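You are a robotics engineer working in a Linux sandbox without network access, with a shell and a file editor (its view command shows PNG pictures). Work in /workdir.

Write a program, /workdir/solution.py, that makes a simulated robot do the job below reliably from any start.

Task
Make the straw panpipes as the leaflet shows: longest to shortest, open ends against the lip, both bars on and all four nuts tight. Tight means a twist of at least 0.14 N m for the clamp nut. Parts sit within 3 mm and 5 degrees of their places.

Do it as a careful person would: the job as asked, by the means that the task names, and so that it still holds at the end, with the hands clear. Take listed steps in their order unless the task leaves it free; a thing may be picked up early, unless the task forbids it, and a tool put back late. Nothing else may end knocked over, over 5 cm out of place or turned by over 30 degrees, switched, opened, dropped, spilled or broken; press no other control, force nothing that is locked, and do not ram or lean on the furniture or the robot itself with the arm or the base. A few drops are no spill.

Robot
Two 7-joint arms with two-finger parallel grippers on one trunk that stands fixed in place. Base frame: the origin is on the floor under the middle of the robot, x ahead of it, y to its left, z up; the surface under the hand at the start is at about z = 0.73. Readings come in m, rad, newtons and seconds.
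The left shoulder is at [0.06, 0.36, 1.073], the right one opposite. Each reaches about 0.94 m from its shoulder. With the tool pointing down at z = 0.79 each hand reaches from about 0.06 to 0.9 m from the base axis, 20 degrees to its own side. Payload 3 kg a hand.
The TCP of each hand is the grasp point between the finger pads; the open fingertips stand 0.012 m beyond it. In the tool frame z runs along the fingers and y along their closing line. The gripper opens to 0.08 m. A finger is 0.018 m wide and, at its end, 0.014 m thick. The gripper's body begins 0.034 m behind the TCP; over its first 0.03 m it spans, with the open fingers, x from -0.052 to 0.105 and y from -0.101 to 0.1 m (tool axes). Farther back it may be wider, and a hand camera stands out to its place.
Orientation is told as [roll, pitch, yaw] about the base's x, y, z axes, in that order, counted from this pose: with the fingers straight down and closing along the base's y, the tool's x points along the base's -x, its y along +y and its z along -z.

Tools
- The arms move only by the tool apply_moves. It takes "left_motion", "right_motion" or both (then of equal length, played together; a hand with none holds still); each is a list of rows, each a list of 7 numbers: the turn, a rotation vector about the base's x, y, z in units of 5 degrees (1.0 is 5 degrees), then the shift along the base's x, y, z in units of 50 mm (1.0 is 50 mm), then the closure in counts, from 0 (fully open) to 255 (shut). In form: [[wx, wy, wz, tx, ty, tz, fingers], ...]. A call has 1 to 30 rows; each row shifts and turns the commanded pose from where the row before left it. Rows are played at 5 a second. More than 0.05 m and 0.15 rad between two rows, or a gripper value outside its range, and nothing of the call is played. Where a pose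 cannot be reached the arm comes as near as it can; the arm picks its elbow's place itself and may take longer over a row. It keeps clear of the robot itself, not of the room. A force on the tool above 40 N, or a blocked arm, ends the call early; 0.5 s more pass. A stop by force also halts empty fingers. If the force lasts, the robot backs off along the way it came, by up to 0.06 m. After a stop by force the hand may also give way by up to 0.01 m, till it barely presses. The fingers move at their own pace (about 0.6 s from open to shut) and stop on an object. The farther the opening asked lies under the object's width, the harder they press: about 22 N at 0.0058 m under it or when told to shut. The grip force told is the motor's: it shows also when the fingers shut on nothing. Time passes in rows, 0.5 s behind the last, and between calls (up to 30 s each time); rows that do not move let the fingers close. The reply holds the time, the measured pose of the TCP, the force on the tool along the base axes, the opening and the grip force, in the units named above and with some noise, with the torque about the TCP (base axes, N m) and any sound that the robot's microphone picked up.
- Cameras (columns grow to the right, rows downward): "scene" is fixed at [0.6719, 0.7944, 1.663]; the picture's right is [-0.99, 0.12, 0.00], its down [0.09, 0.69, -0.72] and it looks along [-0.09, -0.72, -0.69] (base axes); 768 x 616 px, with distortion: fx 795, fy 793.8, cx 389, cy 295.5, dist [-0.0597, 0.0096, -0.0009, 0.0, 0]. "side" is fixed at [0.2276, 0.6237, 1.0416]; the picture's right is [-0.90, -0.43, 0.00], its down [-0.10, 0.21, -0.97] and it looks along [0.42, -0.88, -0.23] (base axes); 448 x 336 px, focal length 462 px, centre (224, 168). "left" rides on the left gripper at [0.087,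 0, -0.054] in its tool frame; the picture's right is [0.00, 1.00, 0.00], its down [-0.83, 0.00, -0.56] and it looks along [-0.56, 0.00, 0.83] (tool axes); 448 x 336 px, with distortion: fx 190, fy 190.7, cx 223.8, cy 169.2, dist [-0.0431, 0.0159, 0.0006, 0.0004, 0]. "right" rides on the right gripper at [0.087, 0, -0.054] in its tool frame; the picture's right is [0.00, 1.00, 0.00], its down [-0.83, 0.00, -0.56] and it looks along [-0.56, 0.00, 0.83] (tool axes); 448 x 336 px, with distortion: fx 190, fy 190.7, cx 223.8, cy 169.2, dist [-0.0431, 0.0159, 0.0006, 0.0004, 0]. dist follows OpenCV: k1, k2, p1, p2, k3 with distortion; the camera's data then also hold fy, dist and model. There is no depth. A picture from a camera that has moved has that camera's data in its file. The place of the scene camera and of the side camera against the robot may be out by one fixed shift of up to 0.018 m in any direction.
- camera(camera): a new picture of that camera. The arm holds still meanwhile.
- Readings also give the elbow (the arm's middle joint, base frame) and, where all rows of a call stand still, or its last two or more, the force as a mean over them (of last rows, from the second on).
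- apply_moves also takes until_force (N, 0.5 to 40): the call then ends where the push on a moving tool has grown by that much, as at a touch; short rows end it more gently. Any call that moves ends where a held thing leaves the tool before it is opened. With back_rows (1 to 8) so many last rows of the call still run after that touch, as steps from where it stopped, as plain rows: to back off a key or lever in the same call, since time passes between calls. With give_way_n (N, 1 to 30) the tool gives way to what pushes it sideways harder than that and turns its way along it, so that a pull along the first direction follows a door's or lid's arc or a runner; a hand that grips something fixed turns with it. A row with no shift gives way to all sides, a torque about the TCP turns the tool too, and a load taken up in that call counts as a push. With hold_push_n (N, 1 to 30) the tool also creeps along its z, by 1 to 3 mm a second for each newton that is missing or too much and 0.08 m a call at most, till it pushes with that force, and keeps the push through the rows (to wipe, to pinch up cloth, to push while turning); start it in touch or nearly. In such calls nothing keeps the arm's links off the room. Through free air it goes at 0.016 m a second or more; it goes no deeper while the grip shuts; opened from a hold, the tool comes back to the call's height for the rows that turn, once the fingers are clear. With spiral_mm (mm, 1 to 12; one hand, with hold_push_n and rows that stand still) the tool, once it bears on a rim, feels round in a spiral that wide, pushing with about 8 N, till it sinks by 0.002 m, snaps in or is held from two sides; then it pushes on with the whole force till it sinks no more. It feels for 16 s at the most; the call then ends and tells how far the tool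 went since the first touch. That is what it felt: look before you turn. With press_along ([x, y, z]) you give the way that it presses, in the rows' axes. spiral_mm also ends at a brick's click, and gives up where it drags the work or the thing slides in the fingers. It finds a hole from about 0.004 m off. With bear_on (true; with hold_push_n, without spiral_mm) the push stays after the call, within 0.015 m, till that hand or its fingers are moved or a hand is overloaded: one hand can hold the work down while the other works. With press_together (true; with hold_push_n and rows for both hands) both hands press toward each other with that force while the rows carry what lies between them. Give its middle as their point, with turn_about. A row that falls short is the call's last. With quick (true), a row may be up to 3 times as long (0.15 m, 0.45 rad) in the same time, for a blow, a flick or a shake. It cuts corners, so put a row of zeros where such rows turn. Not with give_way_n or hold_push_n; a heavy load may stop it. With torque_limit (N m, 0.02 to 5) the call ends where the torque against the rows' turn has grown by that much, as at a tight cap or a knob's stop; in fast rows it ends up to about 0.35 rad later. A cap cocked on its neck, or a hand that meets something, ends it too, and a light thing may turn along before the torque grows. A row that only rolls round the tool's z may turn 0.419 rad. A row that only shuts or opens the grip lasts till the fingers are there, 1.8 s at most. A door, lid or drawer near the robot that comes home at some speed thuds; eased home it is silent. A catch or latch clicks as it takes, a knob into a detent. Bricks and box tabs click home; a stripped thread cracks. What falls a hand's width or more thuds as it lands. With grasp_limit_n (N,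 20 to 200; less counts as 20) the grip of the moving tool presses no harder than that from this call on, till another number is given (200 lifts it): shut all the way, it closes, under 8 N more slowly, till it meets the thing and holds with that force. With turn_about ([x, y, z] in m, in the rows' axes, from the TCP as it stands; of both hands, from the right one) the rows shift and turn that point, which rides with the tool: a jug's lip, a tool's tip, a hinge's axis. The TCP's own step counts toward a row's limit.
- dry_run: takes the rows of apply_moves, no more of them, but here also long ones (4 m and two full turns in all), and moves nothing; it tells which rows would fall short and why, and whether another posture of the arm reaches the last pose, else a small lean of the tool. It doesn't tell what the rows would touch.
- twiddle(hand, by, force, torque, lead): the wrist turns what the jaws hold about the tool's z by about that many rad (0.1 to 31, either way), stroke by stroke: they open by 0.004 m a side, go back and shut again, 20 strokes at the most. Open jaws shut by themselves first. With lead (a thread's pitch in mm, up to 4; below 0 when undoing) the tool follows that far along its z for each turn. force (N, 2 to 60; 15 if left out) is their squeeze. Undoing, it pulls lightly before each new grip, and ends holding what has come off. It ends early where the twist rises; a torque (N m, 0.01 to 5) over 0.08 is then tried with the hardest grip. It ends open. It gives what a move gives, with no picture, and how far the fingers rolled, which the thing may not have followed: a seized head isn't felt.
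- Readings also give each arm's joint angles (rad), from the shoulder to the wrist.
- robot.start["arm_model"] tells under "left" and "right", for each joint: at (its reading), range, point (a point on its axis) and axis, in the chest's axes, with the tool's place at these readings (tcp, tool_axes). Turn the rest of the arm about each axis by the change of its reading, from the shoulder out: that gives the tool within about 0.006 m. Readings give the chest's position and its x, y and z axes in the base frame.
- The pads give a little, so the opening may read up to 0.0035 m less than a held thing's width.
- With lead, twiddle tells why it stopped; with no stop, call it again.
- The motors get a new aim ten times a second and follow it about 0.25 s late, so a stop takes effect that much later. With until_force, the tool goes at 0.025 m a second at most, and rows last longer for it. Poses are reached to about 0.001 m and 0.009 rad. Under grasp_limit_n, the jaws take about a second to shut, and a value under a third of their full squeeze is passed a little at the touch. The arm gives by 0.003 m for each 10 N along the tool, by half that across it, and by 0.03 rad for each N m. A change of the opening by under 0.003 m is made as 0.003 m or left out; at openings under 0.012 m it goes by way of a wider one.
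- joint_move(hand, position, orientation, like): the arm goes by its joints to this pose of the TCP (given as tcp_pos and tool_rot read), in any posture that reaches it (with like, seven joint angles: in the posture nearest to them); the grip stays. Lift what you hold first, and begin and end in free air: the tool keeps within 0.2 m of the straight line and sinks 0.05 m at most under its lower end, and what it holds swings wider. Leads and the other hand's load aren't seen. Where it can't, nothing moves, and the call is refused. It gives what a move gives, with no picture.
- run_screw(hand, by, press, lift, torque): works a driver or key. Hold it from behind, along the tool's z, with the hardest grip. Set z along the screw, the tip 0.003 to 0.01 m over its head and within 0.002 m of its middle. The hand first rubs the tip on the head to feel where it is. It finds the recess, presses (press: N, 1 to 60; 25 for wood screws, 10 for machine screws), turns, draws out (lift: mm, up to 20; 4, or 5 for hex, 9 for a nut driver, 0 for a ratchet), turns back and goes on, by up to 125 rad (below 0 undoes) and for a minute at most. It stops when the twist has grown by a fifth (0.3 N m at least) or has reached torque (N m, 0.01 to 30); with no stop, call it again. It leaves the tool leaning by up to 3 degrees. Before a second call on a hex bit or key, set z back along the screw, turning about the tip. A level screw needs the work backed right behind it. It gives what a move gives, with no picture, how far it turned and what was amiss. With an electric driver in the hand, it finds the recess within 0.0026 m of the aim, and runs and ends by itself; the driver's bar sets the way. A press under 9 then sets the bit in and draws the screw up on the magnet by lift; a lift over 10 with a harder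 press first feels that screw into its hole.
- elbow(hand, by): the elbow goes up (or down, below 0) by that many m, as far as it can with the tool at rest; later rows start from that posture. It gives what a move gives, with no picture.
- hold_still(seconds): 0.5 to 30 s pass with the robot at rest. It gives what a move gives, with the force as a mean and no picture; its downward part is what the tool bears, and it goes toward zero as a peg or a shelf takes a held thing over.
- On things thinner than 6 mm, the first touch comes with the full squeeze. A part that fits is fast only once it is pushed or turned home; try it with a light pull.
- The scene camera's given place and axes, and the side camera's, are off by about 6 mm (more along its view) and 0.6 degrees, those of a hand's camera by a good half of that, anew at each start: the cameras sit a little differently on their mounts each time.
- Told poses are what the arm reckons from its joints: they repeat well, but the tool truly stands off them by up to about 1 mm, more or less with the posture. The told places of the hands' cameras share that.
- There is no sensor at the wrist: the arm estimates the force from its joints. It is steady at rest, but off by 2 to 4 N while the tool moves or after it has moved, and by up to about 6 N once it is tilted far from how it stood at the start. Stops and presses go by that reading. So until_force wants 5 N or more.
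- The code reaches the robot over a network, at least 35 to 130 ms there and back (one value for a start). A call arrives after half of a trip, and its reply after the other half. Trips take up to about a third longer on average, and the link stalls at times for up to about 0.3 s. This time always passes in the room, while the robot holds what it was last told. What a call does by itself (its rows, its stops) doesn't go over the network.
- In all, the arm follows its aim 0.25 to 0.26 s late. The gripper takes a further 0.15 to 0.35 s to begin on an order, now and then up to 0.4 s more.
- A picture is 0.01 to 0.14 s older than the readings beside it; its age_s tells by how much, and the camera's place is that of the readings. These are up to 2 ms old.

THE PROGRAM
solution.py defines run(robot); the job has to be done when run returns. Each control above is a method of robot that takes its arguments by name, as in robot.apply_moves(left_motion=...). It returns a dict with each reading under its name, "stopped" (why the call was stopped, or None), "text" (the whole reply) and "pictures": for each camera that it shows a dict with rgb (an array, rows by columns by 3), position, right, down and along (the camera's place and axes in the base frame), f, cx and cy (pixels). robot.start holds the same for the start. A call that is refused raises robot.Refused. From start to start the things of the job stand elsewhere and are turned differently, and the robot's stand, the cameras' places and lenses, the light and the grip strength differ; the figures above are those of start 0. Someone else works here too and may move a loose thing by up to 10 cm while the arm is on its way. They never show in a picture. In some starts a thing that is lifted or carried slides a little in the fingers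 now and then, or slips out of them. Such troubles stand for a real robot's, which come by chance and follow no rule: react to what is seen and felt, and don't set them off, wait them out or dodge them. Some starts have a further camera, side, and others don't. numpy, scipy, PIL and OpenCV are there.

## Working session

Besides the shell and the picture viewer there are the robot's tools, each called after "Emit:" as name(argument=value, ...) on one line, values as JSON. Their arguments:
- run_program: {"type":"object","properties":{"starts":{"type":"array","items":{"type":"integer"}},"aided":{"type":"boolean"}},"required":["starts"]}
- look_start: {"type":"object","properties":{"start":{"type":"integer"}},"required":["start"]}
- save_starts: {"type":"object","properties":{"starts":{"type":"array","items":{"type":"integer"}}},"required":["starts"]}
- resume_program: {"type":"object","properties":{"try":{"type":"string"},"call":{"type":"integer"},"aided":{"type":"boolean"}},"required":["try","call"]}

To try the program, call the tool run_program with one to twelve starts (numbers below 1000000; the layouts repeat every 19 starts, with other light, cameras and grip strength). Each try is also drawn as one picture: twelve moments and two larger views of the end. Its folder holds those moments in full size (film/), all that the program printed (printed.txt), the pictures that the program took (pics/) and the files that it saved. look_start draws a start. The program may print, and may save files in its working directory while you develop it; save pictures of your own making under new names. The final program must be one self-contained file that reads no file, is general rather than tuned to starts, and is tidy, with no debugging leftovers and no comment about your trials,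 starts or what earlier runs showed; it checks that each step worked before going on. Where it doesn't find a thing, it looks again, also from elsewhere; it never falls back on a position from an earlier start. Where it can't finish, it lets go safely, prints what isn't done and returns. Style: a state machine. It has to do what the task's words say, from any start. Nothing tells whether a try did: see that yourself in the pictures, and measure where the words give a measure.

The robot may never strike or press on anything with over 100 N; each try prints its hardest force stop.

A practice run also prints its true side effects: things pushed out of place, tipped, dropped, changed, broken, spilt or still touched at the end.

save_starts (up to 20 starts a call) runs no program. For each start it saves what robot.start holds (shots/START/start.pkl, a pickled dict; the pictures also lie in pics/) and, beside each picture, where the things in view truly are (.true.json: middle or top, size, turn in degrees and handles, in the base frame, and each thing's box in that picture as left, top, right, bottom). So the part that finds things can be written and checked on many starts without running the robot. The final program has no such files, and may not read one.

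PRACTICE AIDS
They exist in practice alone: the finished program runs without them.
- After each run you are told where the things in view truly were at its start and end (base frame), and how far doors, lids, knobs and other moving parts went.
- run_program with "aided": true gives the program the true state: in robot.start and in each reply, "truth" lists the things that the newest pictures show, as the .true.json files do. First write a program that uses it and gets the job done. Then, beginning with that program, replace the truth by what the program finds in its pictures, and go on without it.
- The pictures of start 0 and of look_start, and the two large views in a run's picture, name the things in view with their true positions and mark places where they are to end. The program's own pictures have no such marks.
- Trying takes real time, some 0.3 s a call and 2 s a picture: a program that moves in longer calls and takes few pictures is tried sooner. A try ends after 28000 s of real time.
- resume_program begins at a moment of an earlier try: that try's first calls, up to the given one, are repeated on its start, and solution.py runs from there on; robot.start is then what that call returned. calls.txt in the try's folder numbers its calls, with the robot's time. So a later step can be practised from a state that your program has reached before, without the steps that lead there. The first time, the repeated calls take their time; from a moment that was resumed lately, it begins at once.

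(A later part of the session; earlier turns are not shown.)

```bash
cd /workdir && wc -l src/*.py && cat dev/build.py && cat src/a_base.py
```

```text
  420 src/a_base.py
  349 src/b_parts.py
  203 src/d_arm.py
  795 src/e_job.py
 1767 total
"""build.py final | build.py [stop=state[:part]] [resume=RUN:CALL] [log=a,b]"""
import sys,glob
src=''.join(open(f).read() for f in sorted(glob.glob('/workdir/src/*.py')))
if sys.argv[1:]!=['final']:
    o=dict(a.split('=') for a in sys.argv[1:]); stop={}
    for s in filter(None,o.get('stop','').split(',')):
        n,_,p=s.partition(':'); stop[n]=None if not p else (int(p) if p.isdigit() else p)
    res=None
    if 'resume' in o:
        res=[]
        for x in o['resume'].split(','):
            r,c=x.split(':'); d=glob.glob(f'/workdir/runs/{r}*')[0]
            t=[float(l.split()[1]) for l in open(d+'/calls.txt') if l.split()[0]==c][0]
            res.append((d+'/snaps.pkl',int(c),t))
        print(res)
    log=o.get('log','calibrate,measure_straw,measure_held_straw,measure_bar,measure_held_bar,measure_nut').split(',')
    src+=f'\n\nSTOP_AT={stop!r}\nRESUME={res!r}\nLOG={[l for l in log if l]!r}\n'+open('/workdir/dev/hooks.py').read()
compile(src,'solution.py','exec'); open('/workdir/solution.py','w').write(src); print(len(src.split('\n')),'lines')
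"""Builds the straw panpipes: eleven straws, two clamp bars and four nuts.

The job is a state machine (class Job). Its hub, `inspect`, looks at the frame and picks the first step that is
not done yet; every step goes back there, also when it went wrong. Lengths are in m, angles in rad.
Frame coordinates start at the middle of the row of letter labels; x runs along the straws, y to the longest one.
"""
from collections import Counter, namedtuple
from itertools import chain

import cv2
import numpy as np
from scipy.ndimage import gaussian_filter1d, uniform_filter1d
from scipy.optimize import least_squares
from scipy.spatial.transform import Rotation

DEG = np.pi / 180
UP = np.array([0.0, 0.0, 1.0])
TABLE_Z = 0.73

# ---------------------------------------------------------------------------------------------- the kit

# Hue (degrees), half its range and the least saturation of each colour.
COLOURS = {"red": (1, 13, 0.58), "orange": (25, 9, 0.70), "yellow": (48, 10, 0.65), "green": (138, 35, 0.38),
           "blue": (211, 25, 0.42), "purple": (275, 27, 0.32), "pink": (-22, 20, 0.25)}
NOTES = ["red", "orange", "yellow", "green", "blue", "purple", "pink", "red", "orange", "yellow", "green"]
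SLOT_Y = 0.12 - 0.024 * np.arange(11)
LABELS = np.c_[np.zeros(11), SLOT_Y, np.zeros(11)]
# The middle of the ink of the letters G, A, B, C, D, E and F sharp on their labels.
INK = np.array([[-0.12, 0.44, 0], [-0.27, 0.19, 0], [0.03, 0.56, 0], [0.08, 0.92, 0], [0.05, 0.58, 0],
                [-0.08, 0.99, 0], [0.30, 0.66, 0]]) / 1000
LETTERS = LABELS + INK[np.arange(11) % 7]
PLATE = 0.006               # the labels lie this far over the table
LIP_X = 0.0153
LEAFLET_X, LEAFLET_HALF_WIDTH, LEAFLET_LEAN = 0.213, 0.24, 30 * DEG

STRAW_LENGTHS = [0.219, 0.195, 0.174, 0.164, 0.146, 0.130, 0.116, 0.109, 0.097, 0.087, 0.082]
STRAW_RADIUS, STRAW_BORE, PLUG = 0.006, 0.0053, 0.008
STRAW_Z = 0.012             # the axis of a straw that lies in its notches

# Studs in the order in which their nuts go on; each bar names its right and its left stud.
STUDS = np.array([[0.1732, 0.1476, 0], [0.0296, 0.1476, 0], [0.0747, -0.1476, 0], [0.0296, -0.1476, 0]])
STUD_NAMES = ["rear left", "front left", "rear right", "front right"]
BARS = {"white": (3, 1), "black": (2, 0)}
BAR_WIDTH, BAR_HEIGHT, BAR_END, BAR_HOLE = 0.016, 0.010, 0.011, 0.0039
BAR_Z, STUD_Z = 0.028, 0.039  # the top of a seated bar, and of a stud

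NUT_RADIUS, KNOB, NUT_HOLE, COLLAR_RADIUS = 0.0102, 0.010, 0.0029, 0.0068
NUT_STAND = 0.009           # from the middle of a nut's red knob down to the foot of its brass collar
NUT_Z = 0.043               # the middle of the knob of a nut that has just caught the thread
THREAD_PITCH = 0.001
FULL_TURN = 12 * np.pi      # from there, a nut meets the bar after six turns
FREE_TURN = 35.5            # so far it surely runs free
TIGHT = 0.14

# ---------------------------------------------------------------------------------------------- the robot

TOOL_DOWN = np.diag([-1.0, 1.0, -1.0])
CAMERA_PLACE = np.array([0.087, 0.0, -0.054])
CAMERA_TILT = 34.18 * DEG
CAMERA_AXES = np.array([[0, 1, 0], [-np.cos(CAMERA_TILT), 0, -np.sin(CAMERA_TILT)],
                        [-np.sin(CAMERA_TILT), 0, np.cos(CAMERA_TILT)]]).T
HAND_CORNERS = np.array([[0.03, 0.101, -0.034], [0.03, -0.101, -0.034], [-0.03, 0.101, -0.034],
                         [-0.03, -0.101, -0.034], [-0.052, 0, -0.034], [0.105, 0.02, -0.034], [0.105, -0.02, -0.034]])
WRIST_BACK, WRIST_ASIDE, ARM_LENGTH = 0.207, 0.088, 0.712
FINGERTIP, FINGER_WIDTH = 0.012, 0.018
OPEN, SHUT = 0.08, 0.0
TRAVEL_Z = TABLE_Z + 0.09


class Hitch(Exception):
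    """A step did not work out; the job looks again and has another try."""


class GiveUp(Exception):
    """The job cannot go on."""


# ---------------------------------------------------------------------------------------------- geometry

def unit(v):
    return v / np.linalg.norm(v, axis=-1, keepdims=True)


def wrap(angle):
    return (angle + np.pi) % (2 * np.pi) - np.pi


def ramp(x, width):
    """A soft step from 0 to 1 round x = 0."""
    return np.clip(0.5 + x / width, 0, 1)


def direction(yaw, rise=0.0):
    return np.array([np.cos(yaw) * np.cos(rise), np.sin(yaw) * np.cos(rise), np.sin(rise)])


def bearing(v):
    return np.arctan2(v[1], v[0])


def spin(yaw):
    return Rotation.from_euler("z", yaw).as_matrix()


def tool_axes(pitch, yaw):
    """The tool's axes. A pitch below 0 points the fingers away from the camera's side."""
    return Rotation.from_euler("yz", [pitch, yaw]).as_matrix() @ TOOL_DOWN


def tip_drop(pitch):
    """How far the lowest edge of the fingertips lies under the TCP."""
    return FINGERTIP * np.cos(pitch) + FINGER_WIDTH / 2 * abs(np.sin(pitch))


def place(pose, points):
    """Base coordinates of points given in those of a pose (x, y, z, yaw)."""
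    return np.asarray(points, float) @ spin(pose[3]).T + pose[:3]


def local(pose, points):
    return (np.asarray(points, float) - pose[:3]) @ spin(pose[3])


def grid(xs, ys, z=0.0):
    x, y = np.meshgrid(xs, ys, indexing="ij")
    return np.stack([x, y, np.full_like(x, z)], -1)


def span(half, step):
    """Evenly spaced values from -half to half, with 0 among them."""
    count = int(round(half / step))
    return np.arange(-count, count + 1) * step


def box(image, rows, columns):
    return cv2.blur(image, (int(columns) // 2 * 2 + 1, int(rows) // 2 * 2 + 1), borderType=cv2.BORDER_CONSTANT)


def shifted(image, rows, columns):
    """At each place the value that lies so many rows and columns farther on."""
    matrix = np.float32([[1, 0, -columns], [0, 1, -rows]])
    return cv2.warpAffine(image, matrix, image.shape[::-1])


def tempered(pixels):
    """Misses in pixels, with the large ones made smaller so that a few stray points do not spoil a fit."""
    return pixels * np.sqrt(2 / (1 + np.sqrt(1 + (pixels / 0.3) ** 2)))


def longest_run(flags):
    """The first index, and the length, of the longest stretch of true values."""
    changes = np.flatnonzero(np.diff(np.r_[0, flags, 0]))
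    return max(zip(changes[::2], changes[1::2] - changes[::2]), key=lambda run: run[1], default=(0, 0))


def peak(score):
    index = np.unravel_index(np.argmax(score), score.shape)
    return score[index], index


# ---------------------------------------------------------------------------------------------- pictures

class View:
    """A picture of a hand's camera, with the camera's place and what the gripper hides."""

    def __init__(self, picture, tcp, opening, correction, wood):
        self.rgb = np.asarray(picture["rgb"], np.float32)
        self.wood = wood
        self.focal = np.array([picture["f"], picture.get("fy", picture["f"])])
        self.centre = np.array([picture["cx"], picture["cy"]])
        self.lens = np.array(picture.get("dist", np.zeros(5)), float)
        told = np.array([picture["right"], picture["down"], picture["along"]]).T
        self.tool = Rotation.from_matrix(told).as_matrix() @ CAMERA_AXES.T
        self.tcp = np.array(tcp, float)
        self.correct(correction)
        self.free = self._free_of_gripper(opening)
        self.hsv = cv2.cvtColor(cv2.GaussianBlur(self.rgb, (0, 0), 0.7) / 255, cv2.COLOR_RGB2HSV)

    def correct(self, correction):
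        """Shifts and turns the camera on its mount by the six numbers of a calibration."""
        told = self.tool @ CAMERA_AXES
        self.eye = self.tcp + self.tool @ CAMERA_PLACE + told @ correction[:3]
        self.axes = told @ Rotation.from_rotvec(correction[3:]).as_matrix()

    def _free_of_gripper(self, opening):
        free = np.ones(self.rgb.shape[:2], np.float32)
        pad = [(0.0, 0.012), (0.015, 0.012), (0.0, -0.011), (0.019, -0.011)]
        knuckle = [(0.007, -0.008), (0.019, -0.004), (0.012, -0.040), (0.035, -0.040)]
        for side in (1, -1):
            for part, half in ((pad, 0.0105), (knuckle, 0.013)):
                corners = np.array([(x, side * (opening / 2 + y), z) for y, z in part for x in (half, -half)])
                outline = self.project(corners @ self.tool.T + self.tcp).round().astype(np.int32)
                cv2.fillConvexPoly(free, cv2.convexHull(outline), 0)
        free[-22:] = 0
        return cv2.erode(free, np.ones((5, 5)), borderValue=0)

    def project(self, points):
        p = (np.asarray(points, float) - self.eye) @ self.axes
        x, y = (np.clip(p[..., i] / np.maximum(p[..., 2], 1e-4), -2, 2) for i in (0, 1))
        k1, k2, p1, p2, k3 = self.lens
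        r2 = x * x + y * y
        radial = 1 + r2 * (k1 + r2 * (k2 + r2 * k3))
        bent = [x * radial + 2 * p1 * x * y + p2 * (r2 + 2 * x * x),
                y * radial + p1 * (r2 + 2 * y * y) + 2 * p2 * x * y]
        return np.stack(bent, -1) * self.focal + self.centre

    def ray(self, pixel):
        matrix = np.array([[self.focal[0], 0, self.centre[0]], [0, self.focal[1], self.centre[1]], [0, 0, 1]])
        flat = cv2.undistortPoints(np.reshape(pixel, (1, 1, 2)).astype(float), matrix, self.lens).ravel()
        return unit(self.axes @ np.r_[flat, 1])

    @staticmethod
    def at_pixels(image, pixels, smooth=cv2.INTER_LINEAR):
        table = pixels.reshape(len(pixels), -1, 2).astype(np.float32)
        return cv2.remap(image, table, None, smooth).reshape(pixels.shape[:-1] + image.shape[2:])

    def at(self, image, points):
        """The values of an image of this view at points in the room; 0 outside of it."""
        return self.at_pixels(image, self.project(points))

    def sees(self, points):
        return self.at(self.free, points) > 0.99

    def likeness(self, colour):
        """For each pixel, from 0 to 1, how well it shows a colour."""
        hue, half, least = COLOURS[colour]
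        h, s, v = cv2.split(self.hsv)
        fit = ramp(half - np.abs((h - hue + 180) % 360 - 180), 5) * ramp(v - 0.09, 0.04)
        if colour == "pink":
            fit *= ramp(0.66 - s, 0.08)
        if colour == "orange":  # the frame's wood has the same hue, but is paler or much darker
            least = self.wood + 0.1
            fit *= ramp(v - 0.2, 0.08)
        fit *= ramp(s - least, 0.08)
        return (fit * self.free).astype(np.float32)

    def edges(self, pixels, normals, reach):
        """Moves each pixel along its normal to the strongest step in colour; tells also where there is one."""
        steps = span(reach + 2, 0.25)
        lines = pixels[:, None] + steps[None, :, None] * normals[:, None]
        beside = normals[:, None, ::-1] * [1, -1]
        profile = np.mean([self.at_pixels(self.rgb, lines + k * beside, cv2.INTER_CUBIC) for k in (-1, 0, 1)], 0)
        slope = 4 * gaussian_filter1d(profile, 3, axis=1, order=1)
        grey = slope.mean(-1)
        strength = np.sqrt(((slope - grey[..., None]) ** 2).sum(-1) + 0.3 * grey ** 2)
        best = 8 + np.argmax(strength[:, 8:-8], 1)
        before, top, after = (strength[np.arange(len(best)), best + k] for k in (-1, 0, 1))
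        found = (top >= before) & (top >= after) & (top > 1.5) & (self.at_pixels(self.free, lines).min(1) > 0)
        offset = steps[best] + 0.125 * (before - after) / np.minimum(before - 2 * top + after, -1e-9)
        return pixels + np.where(found, offset, 0)[:, None] * normals, found


def fit_outline(views, outline, guess, trust, reaches=(4, 2.5, 1.5)):
    """Fits a model to the edges in some views.

    outline(values, eye) gives points on the model's edges and the edges' directions; trust is how far each value
    may be off the guess. Returns the values and the share of the visible points that lie on an edge."""
    guess, trust = np.array(guess, float), np.array(trust, float)
    values = guess
    for reach in reaches:
        matches, visible = [], 0
        for view in views:
            points, tangents = outline(values, view.eye)
            pixels = view.project(points)
            normals = unit(view.project(points + 1e-4 * tangents) - pixels)[:, ::-1] * [1, -1]
            edges, found = view.edges(pixels, normals, reach)
            matches.append((view, edges, normals, found))
            visible += view.sees(points).sum()

        def misses(scaled):
            trial = guess + scaled * trust
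            off = [((view.project(outline(trial, view.eye)[0]) - edges) * normals).sum(1)[found]
                   for view, edges, normals, found in matches]
            return np.r_[tempered(np.concatenate(off)), 0.6 * scaled]

        result = least_squares(misses, (values - guess) / trust, max_nfev=20)
        values = guess + result.x * trust
    return values, (np.abs(result.fun[:-len(guess)]) < tempered(0.8)).sum() / max(visible, 1)


def best_shift(views, outline, guess, shifts):
    """The guess, moved by that one of the shifts which puts its outline on the strongest edges."""
    score = 0.0
    for view in views:
        soft = cv2.GaussianBlur(np.log(view.rgb + 15), (0, 0), 1.0)
        slopes = [np.gradient(soft, axis=axis) * view.free[..., None] for axis in (1, 0)]
        points, tangents = outline(guess, view.eye)
        runs = unit(view.project(points + 1e-4 * tangents) - view.project(points))
        for point, run in zip(points, runs):
            strength = np.sqrt(np.linalg.norm(slopes[0] * run[1] - slopes[1] * run[0], axis=-1)).astype(np.float32)
            score = score + view.at(strength, point + shifts)
    return np.r_[guess[:3] + shifts[peak(score)[1]], guess[3:]]


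def best_strip(maps, rate, angles):
    """Turns top-down maps through some angles and rates them, rows along the strip.

    Returns the best score, its place in pixels from the maps' middle, and the angle."""
    shape = np.array(maps[0].shape)
    size = int(np.hypot(*shape)) // 2 * 2 + 1
    best = (-np.inf, None, None)
    for angle in angles:
        turn = spin(angle)[:2, :2]
        matrix = np.c_[turn, (shape - 1) / 2 - turn @ [size // 2, size // 2]][::-1][:, [1, 0, 2]]
        turned = [cv2.warpAffine(m, matrix, (size, size), flags=cv2.INTER_LINEAR | cv2.WARP_INVERSE_MAP) for m in maps]
        score, index = peak(rate(*turned))
        if score > best[0]:
            best = (score, turn @ (np.array(index) - size // 2), angle)
    return best


# ---------------------------------------------------------------------------------------------- the frame

def match_labels(view, guess, reach, turn):
    """The pose, within reach and turn of a guess, at which the labels' colours fit best; and their number."""
    step = 0.001 if reach < 0.03 else 0.002
    xs, ys = span(reach + 0.025, step), span(reach + 0.13, step)
    images = {colour: view.likeness(colour) for colour in COLOURS}
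    best = (0.0, guess)
    for yaw in guess[3] + span(turn, 2 * DEG):
        pose = np.r_[guess[:3], yaw]
        pixels = view.project(place(pose, grid(xs, ys)))
        fits = {}
        for colour, image in images.items():
            flat = view.at_pixels(image, pixels)
            fits[colour] = box(flat, 0.017 / step, 0.017 / step) - shifted(box(flat, 0.008 / step, 0.017 / step),
                                                                           -0.016 / step, 0)
        score = sum(shifted(fits[colour], 0, y / step) for colour, y in zip(NOTES, SLOT_Y))
        score[np.abs(xs) > reach] = 0
        score[:, np.abs(ys) > reach] = 0
        top, (i, j) = peak(score)
        if top > best[0]:
            best = (top, np.r_[place(pose, [xs[i], ys[j], 0]), yaw])
    return best[1], best[0]


def find_letters(view, pose):
    """The numbers of the labels whose letters can be made out near a pose, and the pixels of those letters."""
    patch = grid(span(0.0075, 0.0003), span(0.0075, 0.0003))
    square, circle = np.abs(patch).max(-1), np.linalg.norm(patch, axis=-1)
    border = (square > 0.0064) & (circle < 0.0092)
    window = np.clip((0.0075 - square) / 0.001, 0, 1) * np.clip((0.0092 - circle) / 0.001, 0, 1)
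    shading = np.dstack([np.ones_like(square), 100 * patch[..., :2]])
    numbers, pixels = [], []
    for number, letter in enumerate(LETTERS):
        middle = letter
        for _ in range(4):
            points = place(pose, middle + patch)
            if not view.sees(points).all():
                break
            colours = view.at_pixels(view.rgb, view.project(points), cv2.INTER_CUBIC)
            paper = np.median(colours[border], 0)
            light = colours @ paper / (paper @ paper + 1e-6)
            ink = 1 - light / np.maximum(shading @ np.linalg.lstsq(shading[border], light[border], rcond=None)[0], 0.1)
            darkest = np.percentile(ink, 95)
            if darkest < 0.1 or light[border].std() > 0.22:
                break
            weight = np.clip(ink - 0.2 * darkest, 0, None) * window
            middle = middle + np.tensordot(weight, patch, 2) / weight.sum()
        else:
            if np.linalg.norm(middle - letter) < 0.003:
                numbers.append(number)
                pixels.append(view.project(place(pose, middle)))
    return numbers, np.reshape(pixels, (-1, 2))


def locate_frame(view, guess, reach=0.015, loose=False):
    """The frame's pose near a guess, with the numbers and pixels of its letters; None if too few are seen.

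    The guess's yaw is taken as nearly right, unless it is called loose."""
    pose, count = match_labels(view, guess, reach, 0.0)
    if count < 1.5:
        return None
    for _ in range(2):
        numbers, pixels = find_letters(view, pose)
        if len(numbers) < 3:
            return None

        def misses(v):
            off = view.project(place(np.r_[v[:2], pose[2], v[2]], LETTERS[numbers])) - pixels
            return np.r_[off.ravel(), 0.3 * wrap(v[2] - guess[3]) / (0.1 if loose else 0.002)]

        fit = least_squares(misses, pose[[0, 1, 3]], loss="cauchy", f_scale=0.4, x_scale=1e-3)
        pose = np.r_[fit.x[:2], pose[2], fit.x[2]]
    if np.median(np.abs(fit.fun)) > 1.5:
        return None
    return pose, numbers, pixels


def calibrate(sightings, pose):
    """The camera's correction and the frame's pose that agree best with letters seen from several sides."""
    def misses(v):
        off = []
        for view, numbers, pixels in sightings:
            view.correct(v[:6])
            off.append((view.project(place(v[6:], LETTERS[numbers])) - pixels).ravel())
        known = np.r_[v[:3] / 0.004, v[3:6] / 0.006, (v[8] - TABLE_Z - PLATE) / 0.0003]
        return np.concatenate(off + [0.5 * known])

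    fit = least_squares(misses, np.r_[np.zeros(6), pose], loss="soft_l1", f_scale=0.5, x_scale=1e-3)
    return fit.x[:6], fit.x[6:], np.median(np.abs(fit.fun))


def frame_yaw(view, pose):
    """The frame's yaw, from the direction of the straight edges on it; the labels need not be in view."""
    cells = grid(np.arange(-0.012, 0.19, 0.0007), span(0.165, 0.0007), STRAW_Z + 0.004)
    points = place(pose, cells)
    near = np.linalg.norm((points - view.eye)[..., :2], axis=-1) < 0.25
    usable = view.sees(points) & near & (cells[..., 0] < 0.12 + cells[..., 1] / 3)
    usable = cv2.erode(usable.astype(np.uint8), np.ones((7, 7))) > 0
    flat = cv2.GaussianBlur(np.sqrt(view.at(view.rgb, points)), (0, 0), 1)
    rows, columns = np.nonzero(usable)
    along, across = (np.gradient(flat, axis=axis)[usable] for axis in (0, 1))
    turns = span(9 * DEG, 0.15 * DEG)
    sharpness = np.zeros(len(turns))
    for n, turn in enumerate(turns):
        for slope, lines in ((along, rows + turn * columns), (across, columns - turn * rows)):
            bins = (lines + 100.5).astype(int)
            sharpness[n] += sum((np.bincount(bins, slope[:, c]) ** 2).sum() for c in range(3))
    return pose[3] + turns[np.argmax(gaussian_filter1d(sharpness, 2))]
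```

```bash
cd /workdir && cat src/b_parts.py
```

```text
def top_down(view, z, step):
    """Points on a level plane round the place that a view looks at."""
    ahead = view.axes[:, 2]
    middle = view.eye + ahead * (z - view.eye[2]) / ahead[2]
    half = 1.15 * (view.eye[2] - z)
    return middle + grid(span(half, step), span(half, step)), middle


# ---------------------------------------------------------------------------------------------- straws
# A straw is given by five numbers: the middle of its open end, and the yaw and rise of the way to its plug.

def seat_of_straw(frame, number):
    return np.r_[place(frame, [LIP_X, SLOT_Y[number], STRAW_Z]), frame[3], 0.0]


def point_on(rod, distance):
    return rod[:3] + np.multiply.outer(distance, direction(*rod[3:]))


def spot_straw(view, number, allowed):
    """Searches a whole view for a straw, where allowed(view, points, colour) lets it. Gives its rough pose."""
    step, length = 0.002, STRAW_LENGTHS[number] - PLUG
    points, middle = top_down(view, TABLE_Z + 0.016, step)
    colour = view.likeness(NOTES[number])
    flat = view.at(colour, points) * allowed(view, points, NOTES[number])
    cut_off = np.maximum(flat, ~view.sees(points))

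    def rate(body, beyond):
        core, cap = box(body, length / step, 3), box(beyond, 7, 3)
        ends = sum(shifted(cap, side * (length / 2 + 0.017) / step, 0) for side in (1, -1))
        return core - 0.4 * (shifted(core, 0, 8) + shifted(core, 0, -8)) - 0.4 * ends

    score, offset, yaw = best_strip([flat, cut_off], rate, np.arange(0, 180, 2.5) * DEG)
    if score < 0.62:
        return None
    cells = grid(span(0.45 * length, 0.001), span(0.012, 0.001))
    points = place(np.r_[middle + np.r_[offset * step, 0], yaw], cells).reshape(-1, 3)
    weights = view.at(colour, points)
    centre = np.average(points, 0, weights)
    yaw = bearing(np.linalg.eigh(np.cov(points[:, :2].T, aweights=weights))[1][:, 1])
    ends = []
    for turn in (yaw, yaw + np.pi):
        beyond = length / 2 + span(0.03, 0.001)
        lines = place(np.r_[centre, turn], grid(beyond, [-0.013, -0.002, 0.002, 0.013]))
        body = view.at(colour, lines) * allowed(view, lines, NOTES[number])
        last = np.argmax(np.cumsum(body[:, 1:3].mean(1) - 0.5)[:-12])
        pale = uniform_filter1d(view.at(view.rgb, lines).min(-1), 3, axis=0)[last + 2:last + 11]
        plug = (pale[:, 1:3].mean(1) / (pale[:, [0, 3]].max(1) + 10)).max()
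        ends.append((plug, np.r_[centre + beyond[last] * direction(turn), wrap(turn + np.pi), 0.0]))
    return min(ends, key=lambda end: end[0])[1]


def straw_outline(length):
    distances = np.arange(0.005, length - PLUG - 0.004, 0.003)

    def outline(straw, eye):
        axis = direction(*straw[3:])
        toward = eye - straw[:3] - axis * ((eye - straw[:3]) @ axis)
        lean = STRAW_RADIUS / np.linalg.norm(toward)
        front, side = unit(toward), np.cross(axis, unit(toward))
        sides = [point_on(straw, distances) + STRAW_RADIUS * (lean * front + k * np.sqrt(1 - lean ** 2) * side)
                 for k in (1, -1)]
        return np.vstack(sides), np.tile(axis, (2 * len(distances), 1))

    return outline


def rim_outline(straw, eye):
    """The arc at which a straw's open end is seen to end and, if one can look into it, the near edge of its bore."""
    axis, toward = direction(*straw[3:]), eye - straw[:3]
    front = unit(toward - axis * (toward @ axis))
    angles = span(60 * DEG, 15 * DEG)
    radial = np.outer(np.cos(angles), front) + np.outer(np.sin(angles), np.cross(axis, front))
    radii = [-STRAW_RADIUS, STRAW_BORE] if toward @ axis < -0.1 * toward @ front else [STRAW_RADIUS]
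    return straw[:3] + np.vstack([r * radial for r in radii]), np.tile(np.cross(axis, radial), (len(radii), 1))


def with_open_end(view, straw, number, reach):
    """The straw, shifted along itself to where a view shows the rim of its open end; None if it shows none."""
    distances = np.arange(-reach - 0.012, reach + 0.03, 0.00025)
    axis, toward = direction(*straw[3:]), view.eye - straw[:3]
    front = unit(toward - axis * (toward @ axis))
    lines = (point_on(straw, distances) + STRAW_RADIUS * front)[:, None] + np.outer(span(0.003, 0.0015),
                                                                                    np.cross(axis, front))
    first, length = longest_run(uniform_filter1d(view.at(view.likeness(NOTES[number]), lines).mean(1), 7) > 0.3)
    if length < 32 or first < 8 or distances[first] > reach:
        return None
    mouth = 2 * STRAW_RADIUS * max(-(toward @ axis), 0) / (toward @ front)
    near = distances[first] + mouth / 2 + span(mouth / 2 + 0.0015, 0.00025)
    return best_shift([view], rim_outline, straw, np.outer(near, axis))


def measure_straw(views, rough, number):
    """A straw's pose from a view from beside it and, last, one from over it; None if it is not there."""
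    length = STRAW_LENGTHS[number]
    colours = [view.likeness(NOTES[number]) for view in views]
    sideways, heights = span(0.03, 0.0005), np.arange(0.004, 0.055, 0.0005) + TABLE_Z - rough[2]
    section = grid(sideways, heights)[..., [2, 0, 1]]
    stations = []
    for distance in np.linspace(0.022, min(length - 0.025, 0.13), 4):
        points = place(rough, section + np.multiply.outer(distance + span(0.006, 0.003), [1, 0, 0])[:, None, None])
        agreement = 1.0
        for view, colour in zip(views, colours):
            profile = view.at(colour, points).mean(0)
            ridge = 2 * uniform_filter1d(profile, 23, axis=0) - 1.7 * uniform_filter1d(profile, 47, axis=0)
            agreement = agreement * np.maximum(ridge + uniform_filter1d(profile, 31, axis=0), 0)
        score, index = peak(agreement)
        if score > 0.5:
            stations.append(np.r_[distance, points[2][index]])
    if len(stations) < 2:
        return None
    stations = np.array(stations)
    slope, start = np.polyfit(stations[:, 0], stations[:, 1:], 1)
    straw = with_open_end(views[-1], np.r_[start, bearing(slope), np.arcsin(unit(slope)[2])], number, 0.025)
    if straw is None:
        return None
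    straw, share = fit_outline(views, straw_outline(length), straw, [0.003, 0.003, 0.003, 0.04, 0.08])
    return with_open_end(views[-1], straw, number, 0.008) if share > 0.5 else None


def measure_held_straw(view, expected, number):
    """The pose of the straw in the fingers, which may have slid since it was gripped."""
    straw = with_open_end(view, expected, number, 0.025)
    if straw is None:
        return None
    straw, share = fit_outline([view], straw_outline(0.04), straw, [0.001, 0.001, 0.0005, 0.01, 0.02])
    return with_open_end(view, straw, number, 0.01) if share > 0.4 else None


def straw_is_laid(view, frame, number):
    """Whether a straw lies in its notches; no bar may cover it."""
    seat, length = seat_of_straw(frame, number), STRAW_LENGTHS[number]
    axis = point_on(seat, np.arange(0.025, length - PLUG, 0.002))
    seen = view.sees(axis)
    if seen.sum() < 10 or view.at(view.likeness(NOTES[number]), axis[seen]).mean() < 0.55:
        return False
    straw, share = fit_outline([view], straw_outline(length), seat, [1e-4, 0.002, 1e-5, 0.02, 1e-4], (3, 1.5))
    ends = local(frame, point_on(straw, np.array([0.0, length])))
    return share > 0.4 and np.abs(ends[:, 1] - SLOT_Y[number]).max() < 0.0028


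def gap_to_lip(view, frame, number):
    """How far from the lip a laid straw's colour begins: under 0 if on top of it, 6 mm if out of sight."""
    seat = seat_of_straw(frame, number)
    front = unit((view.eye - seat[:3]) @ spin(frame[3]) * [0, 1, 1])
    gaps = np.arange(-0.003, 0.05, 0.0001)
    crest = grid(gaps, span(0.003, 0.001)) + STRAW_RADIUS * front
    colours = view.at_pixels(view.rgb, view.project(place(seat, crest)), cv2.INTER_CUBIC).mean(1)
    colours -= colours.mean(1, keepdims=True)
    own = colours[gaps > 0.03].mean(0)
    strength = gaussian_filter1d(colours @ own / (own @ own + 1), 4)[gaps < 0.018]
    if strength[:10].min() > 0.7:
        return -0.005
    return gaps[np.argmax(np.gradient(strength))] if strength[10:].max() > 0.55 else 0.006


# ---------------------------------------------------------------------------------------------- bars
# A bar is given by five numbers: the middle of the top of one hole, and the yaw and rise of the way to the other.

def hole_distance(name):
    right, left = STUDS[list(BARS[name])]
    return np.linalg.norm(left - right)


def seat_of_bar(frame, name):
    right, left = place(frame, STUDS[list(BARS[name])] + BAR_Z * UP)
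    return np.r_[right, bearing(left - right), 0.0]


def bar_maps(view, points, name):
    """How bright (for the black bar: how dark) and how grey a view is at some points."""
    rgb = view.at(view.rgb, points)
    shade = np.log(rgb.min(-1) + 10) if name == "white" else -np.log(rgb.max(-1) + 10)
    grey = ramp(0.3 - np.ptp(rgb, axis=-1) / (rgb.max(-1) + 10), 0.12) * view.sees(points)
    return [shade.astype(np.float32), grey.astype(np.float32)]


def bar_ridge(shade, grey):
    """From 0 to 1, how much each place of maps with 2 mm pixels looks like the middle of a bar along the rows."""
    core, flank = box(shade, 9, 5), box(shade, 9, 1)
    left, right = (core - np.minimum(shifted(flank, 0, 6 * k), shifted(flank, 0, 9 * k)) for k in (1, -1))
    return np.clip(np.minimum(left, right) / 0.25, 0, 1) * box(grey, 9, 5)


def spot_bar(view, name, allowed):
    """Searches a whole view for a bar. Gives its rough pose, from the hole that lies more to the right."""
    step, length = 0.002, hole_distance(name) + 2 * BAR_END
    points, middle = top_down(view, TABLE_Z + 0.023, step)
    shade, grey = bar_maps(view, points, name)

    def rate(*maps):
        ridge = bar_ridge(*maps)
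        return box(ridge, length / step, 3) + 0.05 * box(ridge, length / step + 10, 7)

    score, offset, yaw = best_strip([shade, grey * allowed(points)], rate, np.arange(0, 180, 1.5) * DEG)
    if score < 0.5:
        return None
    return np.r_[middle + np.r_[offset * step, 0] - hole_distance(name) / 2 * direction(yaw), yaw, 0.0]


def bar_outline(length, flat=True):
    """The edges of a bar's first end, of its sides over some length and, if it lies flat, of its first hole."""
    width, height = (BAR_WIDTH, BAR_HEIGHT) if flat else (BAR_HEIGHT, BAR_WIDTH)
    distances = np.arange(-0.007, length, 0.006)
    angles = np.arange(16 if flat else 0) * np.pi / 8

    def outline(bar, eye):
        along, across = direction(*bar[3:]), direction(bar[3] + np.pi / 2)
        radial = np.outer(np.cos(angles), along) + np.outer(np.sin(angles), across)
        points, tangents = [bar[:3] + BAR_HOLE * radial], [np.roll(radial, -4, 0)]
        edges = [(point_on(bar, -BAR_END) + np.outer(span(0.3 * width, 0.1 * width), across), across, -along)]
        edges += [(point_on(bar, distances) + side * width / 2, along, side) for side in (across, -across)]
        for edge, tangent, outward in edges:
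            face_is_seen = (eye - edge[0]) @ outward > 0
            points += [edge, edge + face_is_seen * height * np.cross(across, along)]
            tangents.append(np.tile(tangent, (2 * len(edge), 1)))
        return np.vstack(points), np.vstack(tangents)

    return outline


def measure_bar(views, rough):
    """A bar's pose from views over its first end, whether it lies flat or on its side; None if it is not there."""
    shifts = grid(span(0.02, 0.001), span(0.013, 0.001)) @ spin(rough[3]).T
    fits, trust = [], [0.003, 0.003, 0.004, 0.05, 0.06]
    for flat in (True, False):
        heights = np.arange(TABLE_Z + (BAR_HEIGHT if flat else BAR_WIDTH), TABLE_Z + 0.06, 0.001) - rough[2]
        bar = best_shift(views, bar_outline(0.03, flat), rough, np.array([shifts + z * UP for z in heights]))
        for length in (0.05, 0.1, 0.16):
            bar, share = fit_outline(views, bar_outline(length, flat), bar, trust, (2.5, 1.5))
        fits.append((bar, share))
    bar, share = max(fits, key=lambda fit: fit[1])
    return bar if share > 0.6 else None


def measure_held_bar(view, expected):
    """The pose of the bar in the fingers, which may have slid since it was gripped."""
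    shifts = grid(span(0.015, 0.00025), span(0.012, 0.001))[..., [0, 2, 1]] @ spin(expected[3]).T
    fits = [fit_outline([view], bar_outline(0.2), guess, [0.002, 0.002, 0.003, 0.01, 0.04], (3, 2, 1.5))
            for guess in (expected, best_shift([view], bar_outline(0.05), expected, shifts))]
    bar, share = max(fits, key=lambda fit: fit[1])
    return bar if share > 0.55 else None


def bar_is_on(view, frame, name):
    """Whether a bar lies all along where its studs put it."""
    cells = grid(np.arange(0.01, hole_distance(name) - 0.01, 0.002), span(0.024, 0.002))
    points = place(seat_of_bar(frame, name), cells)
    ridge = bar_ridge(*bar_maps(view, points, name))[:, 11:14].max(1)[view.sees(points[:, 12])]
    return len(ridge) > 60 and min(third.mean() for third in np.array_split(ridge, 3)) > 0.4


# ---------------------------------------------------------------------------------------------- nuts
# A nut is given by five numbers: the middle of its knob, and the turn about x and y from the vertical to its axis.

def nut_axis(nut):
    return Rotation.from_rotvec([nut[3], nut[4], 0]).apply(UP)


def nut_tilt(nut):
    """0 for a nut that stands on its collar, a quarter turn for one on its rim, a half turn if it is upside down."""
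    return np.arccos(np.clip(nut_axis(nut)[2], -1, 1))


def nut_drop(tilt):
    """How far the lowest point of a nut lies under the middle of its knob."""
    upright, aslant = np.cos(tilt), abs(np.sin(tilt))
    return max(KNOB / 2 * abs(upright) + NUT_RADIUS * aslant, NUT_STAND * upright + COLLAR_RADIUS * aslant)


def spot_nuts(view, allowed):
    """The rough places of the nuts in a view, where allowed(view, points, colour) lets them be."""
    points, _ = top_down(view, TABLE_Z + 0.013, 0.002)
    red, free = view.at(view.likeness("red"), points), allowed(view, points, "red")
    score = (box(red * free, 7, 7) - 1.2 * box(red, 21, 21) - 1.5 * box(red, 51, 51)) * free
    score *= box(view.sees(points).astype(np.float32), 15, 15) > 0.9
    tops = (score > 0.15) & (score == cv2.dilate(score, np.ones((11, 11))))
    return list(points[tops])


def red_of_nut(view, nut):
    """A stencil round a nut's middle: 1 where a view would show its red, -1 beside that and on its hole or collar."""
    angles = np.arange(24) * np.pi / 12
    circle, turn = np.c_[np.cos(angles), np.sin(angles), 0 * angles], Rotation.from_rotvec([nut[3], nut[4], 0])
    from_above = nut_axis(nut) @ (view.eye - nut[:3]) > 0
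    layers = [(NUT_RADIUS + 0.003, NUT_STAND, -NUT_STAND, -1), (0.95 * NUT_RADIUS, KNOB / 2, -KNOB / 2, 1),
              (NUT_HOLE, KNOB / 2, KNOB / 2, -1) if from_above else (COLLAR_RADIUS, -KNOB / 2, -NUT_STAND, -1)]
    half = int(0.018 * view.focal[0] / ((nut[:3] - view.eye) @ view.axes[:, 2]))
    stencil = np.zeros((2 * half + 1, 2 * half + 1), np.float32)
    for radius, top, foot, weight in layers:
        rims = nut[:3] + turn.apply(np.vstack([radius * circle + top * UP, radius * circle + foot * UP]))
        pixels = (view.project(rims) - view.project(nut[:3]) + half) * 16
        cv2.fillConvexPoly(stencil, cv2.convexHull(pixels.round().astype(np.int32)), weight, shift=4)
    return stencil / (stencil > 0).sum()


def red_without_holes(view):
    red, light = view.likeness("red"), view.hsv[..., 2]
    around = cv2.morphologyEx(red * light, cv2.MORPH_CLOSE, np.ones((15, 15)))
    return red * ramp(light / (around + 0.01) - 0.7, 0.2)


def nut_outline(nut, eye):
    toward = eye - nut[:3]
    axis = nut_axis(nut)
    front = unit(toward - axis * (toward @ axis))
    side = np.cross(axis, front)
    angles = (np.arange(20) + 0.5) * np.pi / 10
    radial = np.outer(np.cos(angles), front) + np.outer(np.sin(angles), side)
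    round_about = np.cross(axis, radial)
    faces = np.where(radial @ toward > NUT_RADIUS, -0.5, 0.5)
    points = [NUT_RADIUS * radial + KNOB * np.outer(faces, axis), NUT_RADIUS * np.array([side, -side]),
              NUT_HOLE * radial[::2] + KNOB / 2 * axis]
    return nut[:3] + np.vstack(points), np.vstack([round_about, [axis, axis], round_about[::2]])


def measure_nut(views, rough):
    """A nut's pose from two or more views; None if there is none near the rough place."""
    heights = TABLE_Z + np.arange(0.004, 0.065, 0.001)
    sight = (rough - views[0].eye) / (rough - views[0].eye)[2]
    points = grid(span(0.02, 0.001), span(0.02, 0.001)) + (rough + np.outer(heights - rough[2], sight))[:, None, None]
    sights, fits = [(view, red_without_holes(view), view.project(points)) for view in views], []
    for tilt, count in ((0, 1), (20, 6), (45, 12), (70, 12), (90, 24), (120, 12), (150, 8), (180, 1)):
        buried = heights < TABLE_Z + nut_drop(tilt * DEG) - 0.002
        for yaw in np.arange(count) * 2 * np.pi / count:
            lean = tilt * DEG * direction(yaw)[:2]
            match = np.mean([view.at_pixels(cv2.filter2D(red, -1, red_of_nut(view, np.r_[rough, lean])), pixels)
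                             for view, red, pixels in sights], 0)
            score, index = peak(match - buried[:, None, None])
            fits.append((score, np.r_[points[index], lean]))
    best, nut = max(fits, key=lambda fit: fit[0])
    if best < 0.62:
        return None
    if nut_tilt(nut) < 30 * DEG or fits[0][0] > best - 0.03:
        nut, share = fit_outline(views, nut_outline, fits[0][1], [0.003, 0.003, 0.003, 0.25, 0.25])
        return nut if share > 0.5 else None
    return nut


def measure_held_nut(view, offset, pitch):
    """How far the nut in the fingers lies off an offset in the tool's axes; None if it has slid or tipped."""
    axis = view.tool @ tool_axes(pitch, 0)[2]
    lean = np.cross(UP, axis)
    expected = np.r_[view.tcp + view.tool @ offset, lean[:2] / np.sinc(np.arccos(axis[2]) / np.pi)]
    nut, share = fit_outline([view], nut_outline, expected, [0.001, 0.001, 0.0001, 0.03, 0.03])
    shift = (nut - expected)[:3] @ view.tool * [1, 0, 1]
    return shift if share > 0.5 and np.linalg.norm(shift) < 0.002 and nut_axis(nut) @ axis > np.cos(7 * DEG) else None
```

```bash
cd /workdir && cat src/d_arm.py
```

```text
# ---------------------------------------------------------------------------------------------- an arm
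# A pose of the hand is five numbers: the TCP, the pitch and the yaw. The yaw counts on past a half turn.

def raised(pose, height):
    return pose + np.r_[0, 0, height, 0, 0]


def above(pose):
    return raised(pose, max(TRAVEL_Z - pose[2], 0))


def carried(rod, before, after):
    """Where a straw or bar is once the hand that holds it has gone from one pose to another."""
    turn = tool_axes(*after[3:]) @ tool_axes(*before[3:]).T
    axis = turn @ direction(*rod[3:])
    return np.r_[after[:3] + turn @ (rod[:3] - before[:3]), bearing(axis), np.arcsin(axis[2])]


def pose_to_bring(rod, pose, goal):
    """The pose of the hand that brings a straw or bar, held as rod at pose, to a goal."""
    turned = pose + np.r_[0, 0, 0, rod[4] - goal[4], wrap(goal[3] - rod[3])]
    return turned + np.r_[goal[:3] - carried(rod, pose, turned)[:3], 0, 0]


def upright_pitch(nut, pose):
    """The pitch at which a nut that is gripped in a pose comes nearest to standing on its collar."""
    axis = nut_axis(nut)
    if abs(axis @ direction(pose[4] + np.pi / 2)) > 0.6:  # gripped by its faces, it cannot be tipped
        return pose[3] + np.pi
    return pose[3] - np.arctan2(axis @ direction(pose[4]), axis[2])


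class Arm:
    """One arm: what it was last told, what it last read, and its camera."""

    PLAY = np.array([0.003, 0.003, 0.003, 0.0, 0.012])

    def __init__(self, robot, name):
        self.robot, self.name, self.reply = robot, name, robot.start
        self.side = 1 if name == "left" else -1
        self.shoulder = np.add(robot.start["chest position"], robot.start["arm_model"][name]["point"][0])
        self.opening, self.pose = OPEN, np.zeros(5)
        self.correction, self.wood, self.calibrated = np.zeros(6), 0.6, False
        self._aim_where_it_is()

    def read(self, key):
        return np.array(self.reply[f"{self.name}_{key}"])

    @property
    def tcp(self):
        return self.read("tcp_pos")

    @property
    def now(self):
        """The pose as it is measured."""
        _, pitch, yaw = self.read("tool_rot")
        return np.r_[self.tcp, pitch, self.pose[4] + wrap(yaw - self.pose[4])]

    @property
    def holds_something(self):
        return self.opening == SHUT and self.read("grip_width") > 0.005

    @property
    def is_tangled(self):
        """Whether the shoulder has swung round to its far side, where it soon meets its limit."""
        return abs(self.read("joint angles")[0]) > 1.6

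    def untangle(self):
        """Goes back to a posture like the first one; the hand must be in free air."""
        try:
            self.reply = self.robot.joint_move(hand=self.name, position=self.tcp.tolist(),
                                               orientation=self.read("tool_rot").tolist(),
                                               like=list(self.robot.start[f"{self.name}_joint angles"]))
        except self.robot.Refused as refusal:
            print(f"The {self.name} arm keeps its posture: {refusal}")
        self._aim_where_it_is()

    def _aim_where_it_is(self):
        roll, pitch, yaw = self.read("tool_rot")
        self.axes = Rotation.from_euler("xyz", [roll, pitch, yaw]).as_matrix() @ TOOL_DOWN
        self.pose = np.r_[self.tcp, pitch, 0.0]
        self.pose[4] = self.middle_yaw(self.tcp) + wrap(yaw - self.middle_yaw(self.tcp))

    def _trim(self):
        """Sees to it that the next move makes up for most of what the hand has landed off its goal."""
        miss = np.clip(self.now - self.pose, -self.PLAY, self.PLAY)
        self.pose = self.pose + 0.7 * miss
        self.axes = spin(0.7 * miss[4]) @ self.axes

    def heading(self, point):
        return bearing(point[:3] - self.shoulder)

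    def middle_yaw(self, point):
        """The yaw that has the last joint in the middle of its range."""
        return self.heading(point) - self.side * 45 * DEG

    def wound(self, pose):
        """The same pose, with that count of its yaw which suits the last joint."""
        return np.r_[pose[:4], self.middle_yaw(pose) + wrap(pose[4] - self.middle_yaw(pose))]

    def reaches(self, pose):
        fingers = tool_axes(*pose[3:])[:, 2]
        flange = pose[:3] - WRIST_BACK * fingers - self.shoulder
        wrist = flange - WRIST_ASIDE * unit(flange - fingers * (flange @ fingers))
        return np.linalg.norm(wrist) < ARM_LENGTH and abs(wrap(pose[4] - self.middle_yaw(pose))) < 150 * DEG

    def within_reach(self, pose):
        """The pose, drawn toward the shoulder as far as need be."""
        pose = self.wound(pose)
        for _ in range(60):
            if self.reaches(pose):
                break
            pose[:3] -= 0.01 * direction(self.heading(pose))
        return pose

    def follow(self, waypoints, step=0.045, settle=1, **options):
        """Goes through poses on straight lines. Tells whether it got through without a stop."""
        poses, start = [], self.pose
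        for goal in waypoints:
            change = goal - start
            only_rolls = not change[:4].any() and start[3] == 0
            count = max(np.linalg.norm(change[:3]) / step, np.linalg.norm(change[3:]) / (0.4 if only_rolls else 0.135))
            poses += list(start + np.outer(np.linspace(0, 1, int(np.ceil(count)) + 1)[1:], change))
            start = goal
        poses += [start] * (settle if poses else 1)
        closure = 255 * (1 - self.opening / OPEN)
        for first in range(0, len(poses), 30):
            rows = []
            for pose in poses[first:first + 30]:
                axes = tool_axes(*pose[3:])
                turn = Rotation.from_matrix(axes @ self.axes.T).as_rotvec()
                rows.append(np.r_[turn / (5 * DEG), (pose[:3] - self.pose[:3]) / 0.05, closure].round(6).tolist())
                self.pose, self.axes = pose.copy(), axes
            try:
                self.reply = self.robot.apply_moves(**{f"{self.name}_motion": rows}, **options)
            except self.robot.Refused as refusal:
                self._aim_where_it_is()
                raise Hitch(f"a move of the {self.name} hand was refused: {refusal}") from None
            if self.reply["stopped"]:
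                self._aim_where_it_is()
                return False
        return True

    def push(self, *waypoints, **options):
        """A move in touch with something: the hand need not get to the end, but must not be stopped."""
        if not self.follow(waypoints, **options):
            raise Hitch(f"the {self.name} hand was stopped: {self.reply['stopped']}")

    def go(self, *waypoints, **options):
        """A move through free air."""
        for _ in range(3):
            self.push(*waypoints, **options)
            if np.linalg.norm(self.tcp - self.pose[:3]) < 0.004:
                return self._trim()
            self._aim_where_it_is()
            waypoints = waypoints[-1:]
        raise Hitch(f"the {self.name} hand does not get to {np.round(waypoints[-1][:3], 3)}")

    def feel(self, goal):
        """A slow move among things, which ends at a touch. Tells whether it got to the goal."""
        arrived = self.follow([goal], step=0.005, until_force=9)
        if arrived:
            self._trim()
        return arrived

    def creep(self, goal):
        if not self.feel(goal):
            raise Hitch(f"something is in the way of the {self.name} hand")

    def home_in(self, goal):
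        """Creeps to a pose over and over, till the hand is there as nearly as its joints allow."""
        for _ in range(5):
            self.creep(goal)
            if (np.abs(self.now - goal)[[0, 1, 4]] < [0.0005, 0.0005, 0.002]).all():
                break

    def rise(self):
        """Goes straight up, out of the way of all that lies on the table."""
        if self.pose[2] < TRAVEL_Z - 0.005:
            self.push(raised(self.pose, TRAVEL_Z - self.pose[2]), step=0.015, settle=0)

    def turn(self, angle):
        """Turns the hand about the vertical through its TCP."""
        self.push(self.pose + [0, 0, 0, 0, angle], settle=0)

    def grip(self, opening, **options):
        self.opening = opening
        self.push(**options)

    def twist(self, angle):
        """Turns the hand a little, and gives the torque about the vertical on it afterwards."""
        self.turn(angle)
        return self.read("torque")[2]

    def look(self):
        picture = self.robot.camera(camera=self.name)["pictures"][self.name]
        return View(picture, self.tcp, float(self.read("grip_width")), self.correction, self.wood)

    def pose_to_see(self, target, distance, pitch, yaw):
        axes = tool_axes(pitch, yaw)
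        return self.wound(np.r_[target - axes @ (distance * CAMERA_AXES[:, 2] + CAMERA_PLACE), pitch, yaw])
```

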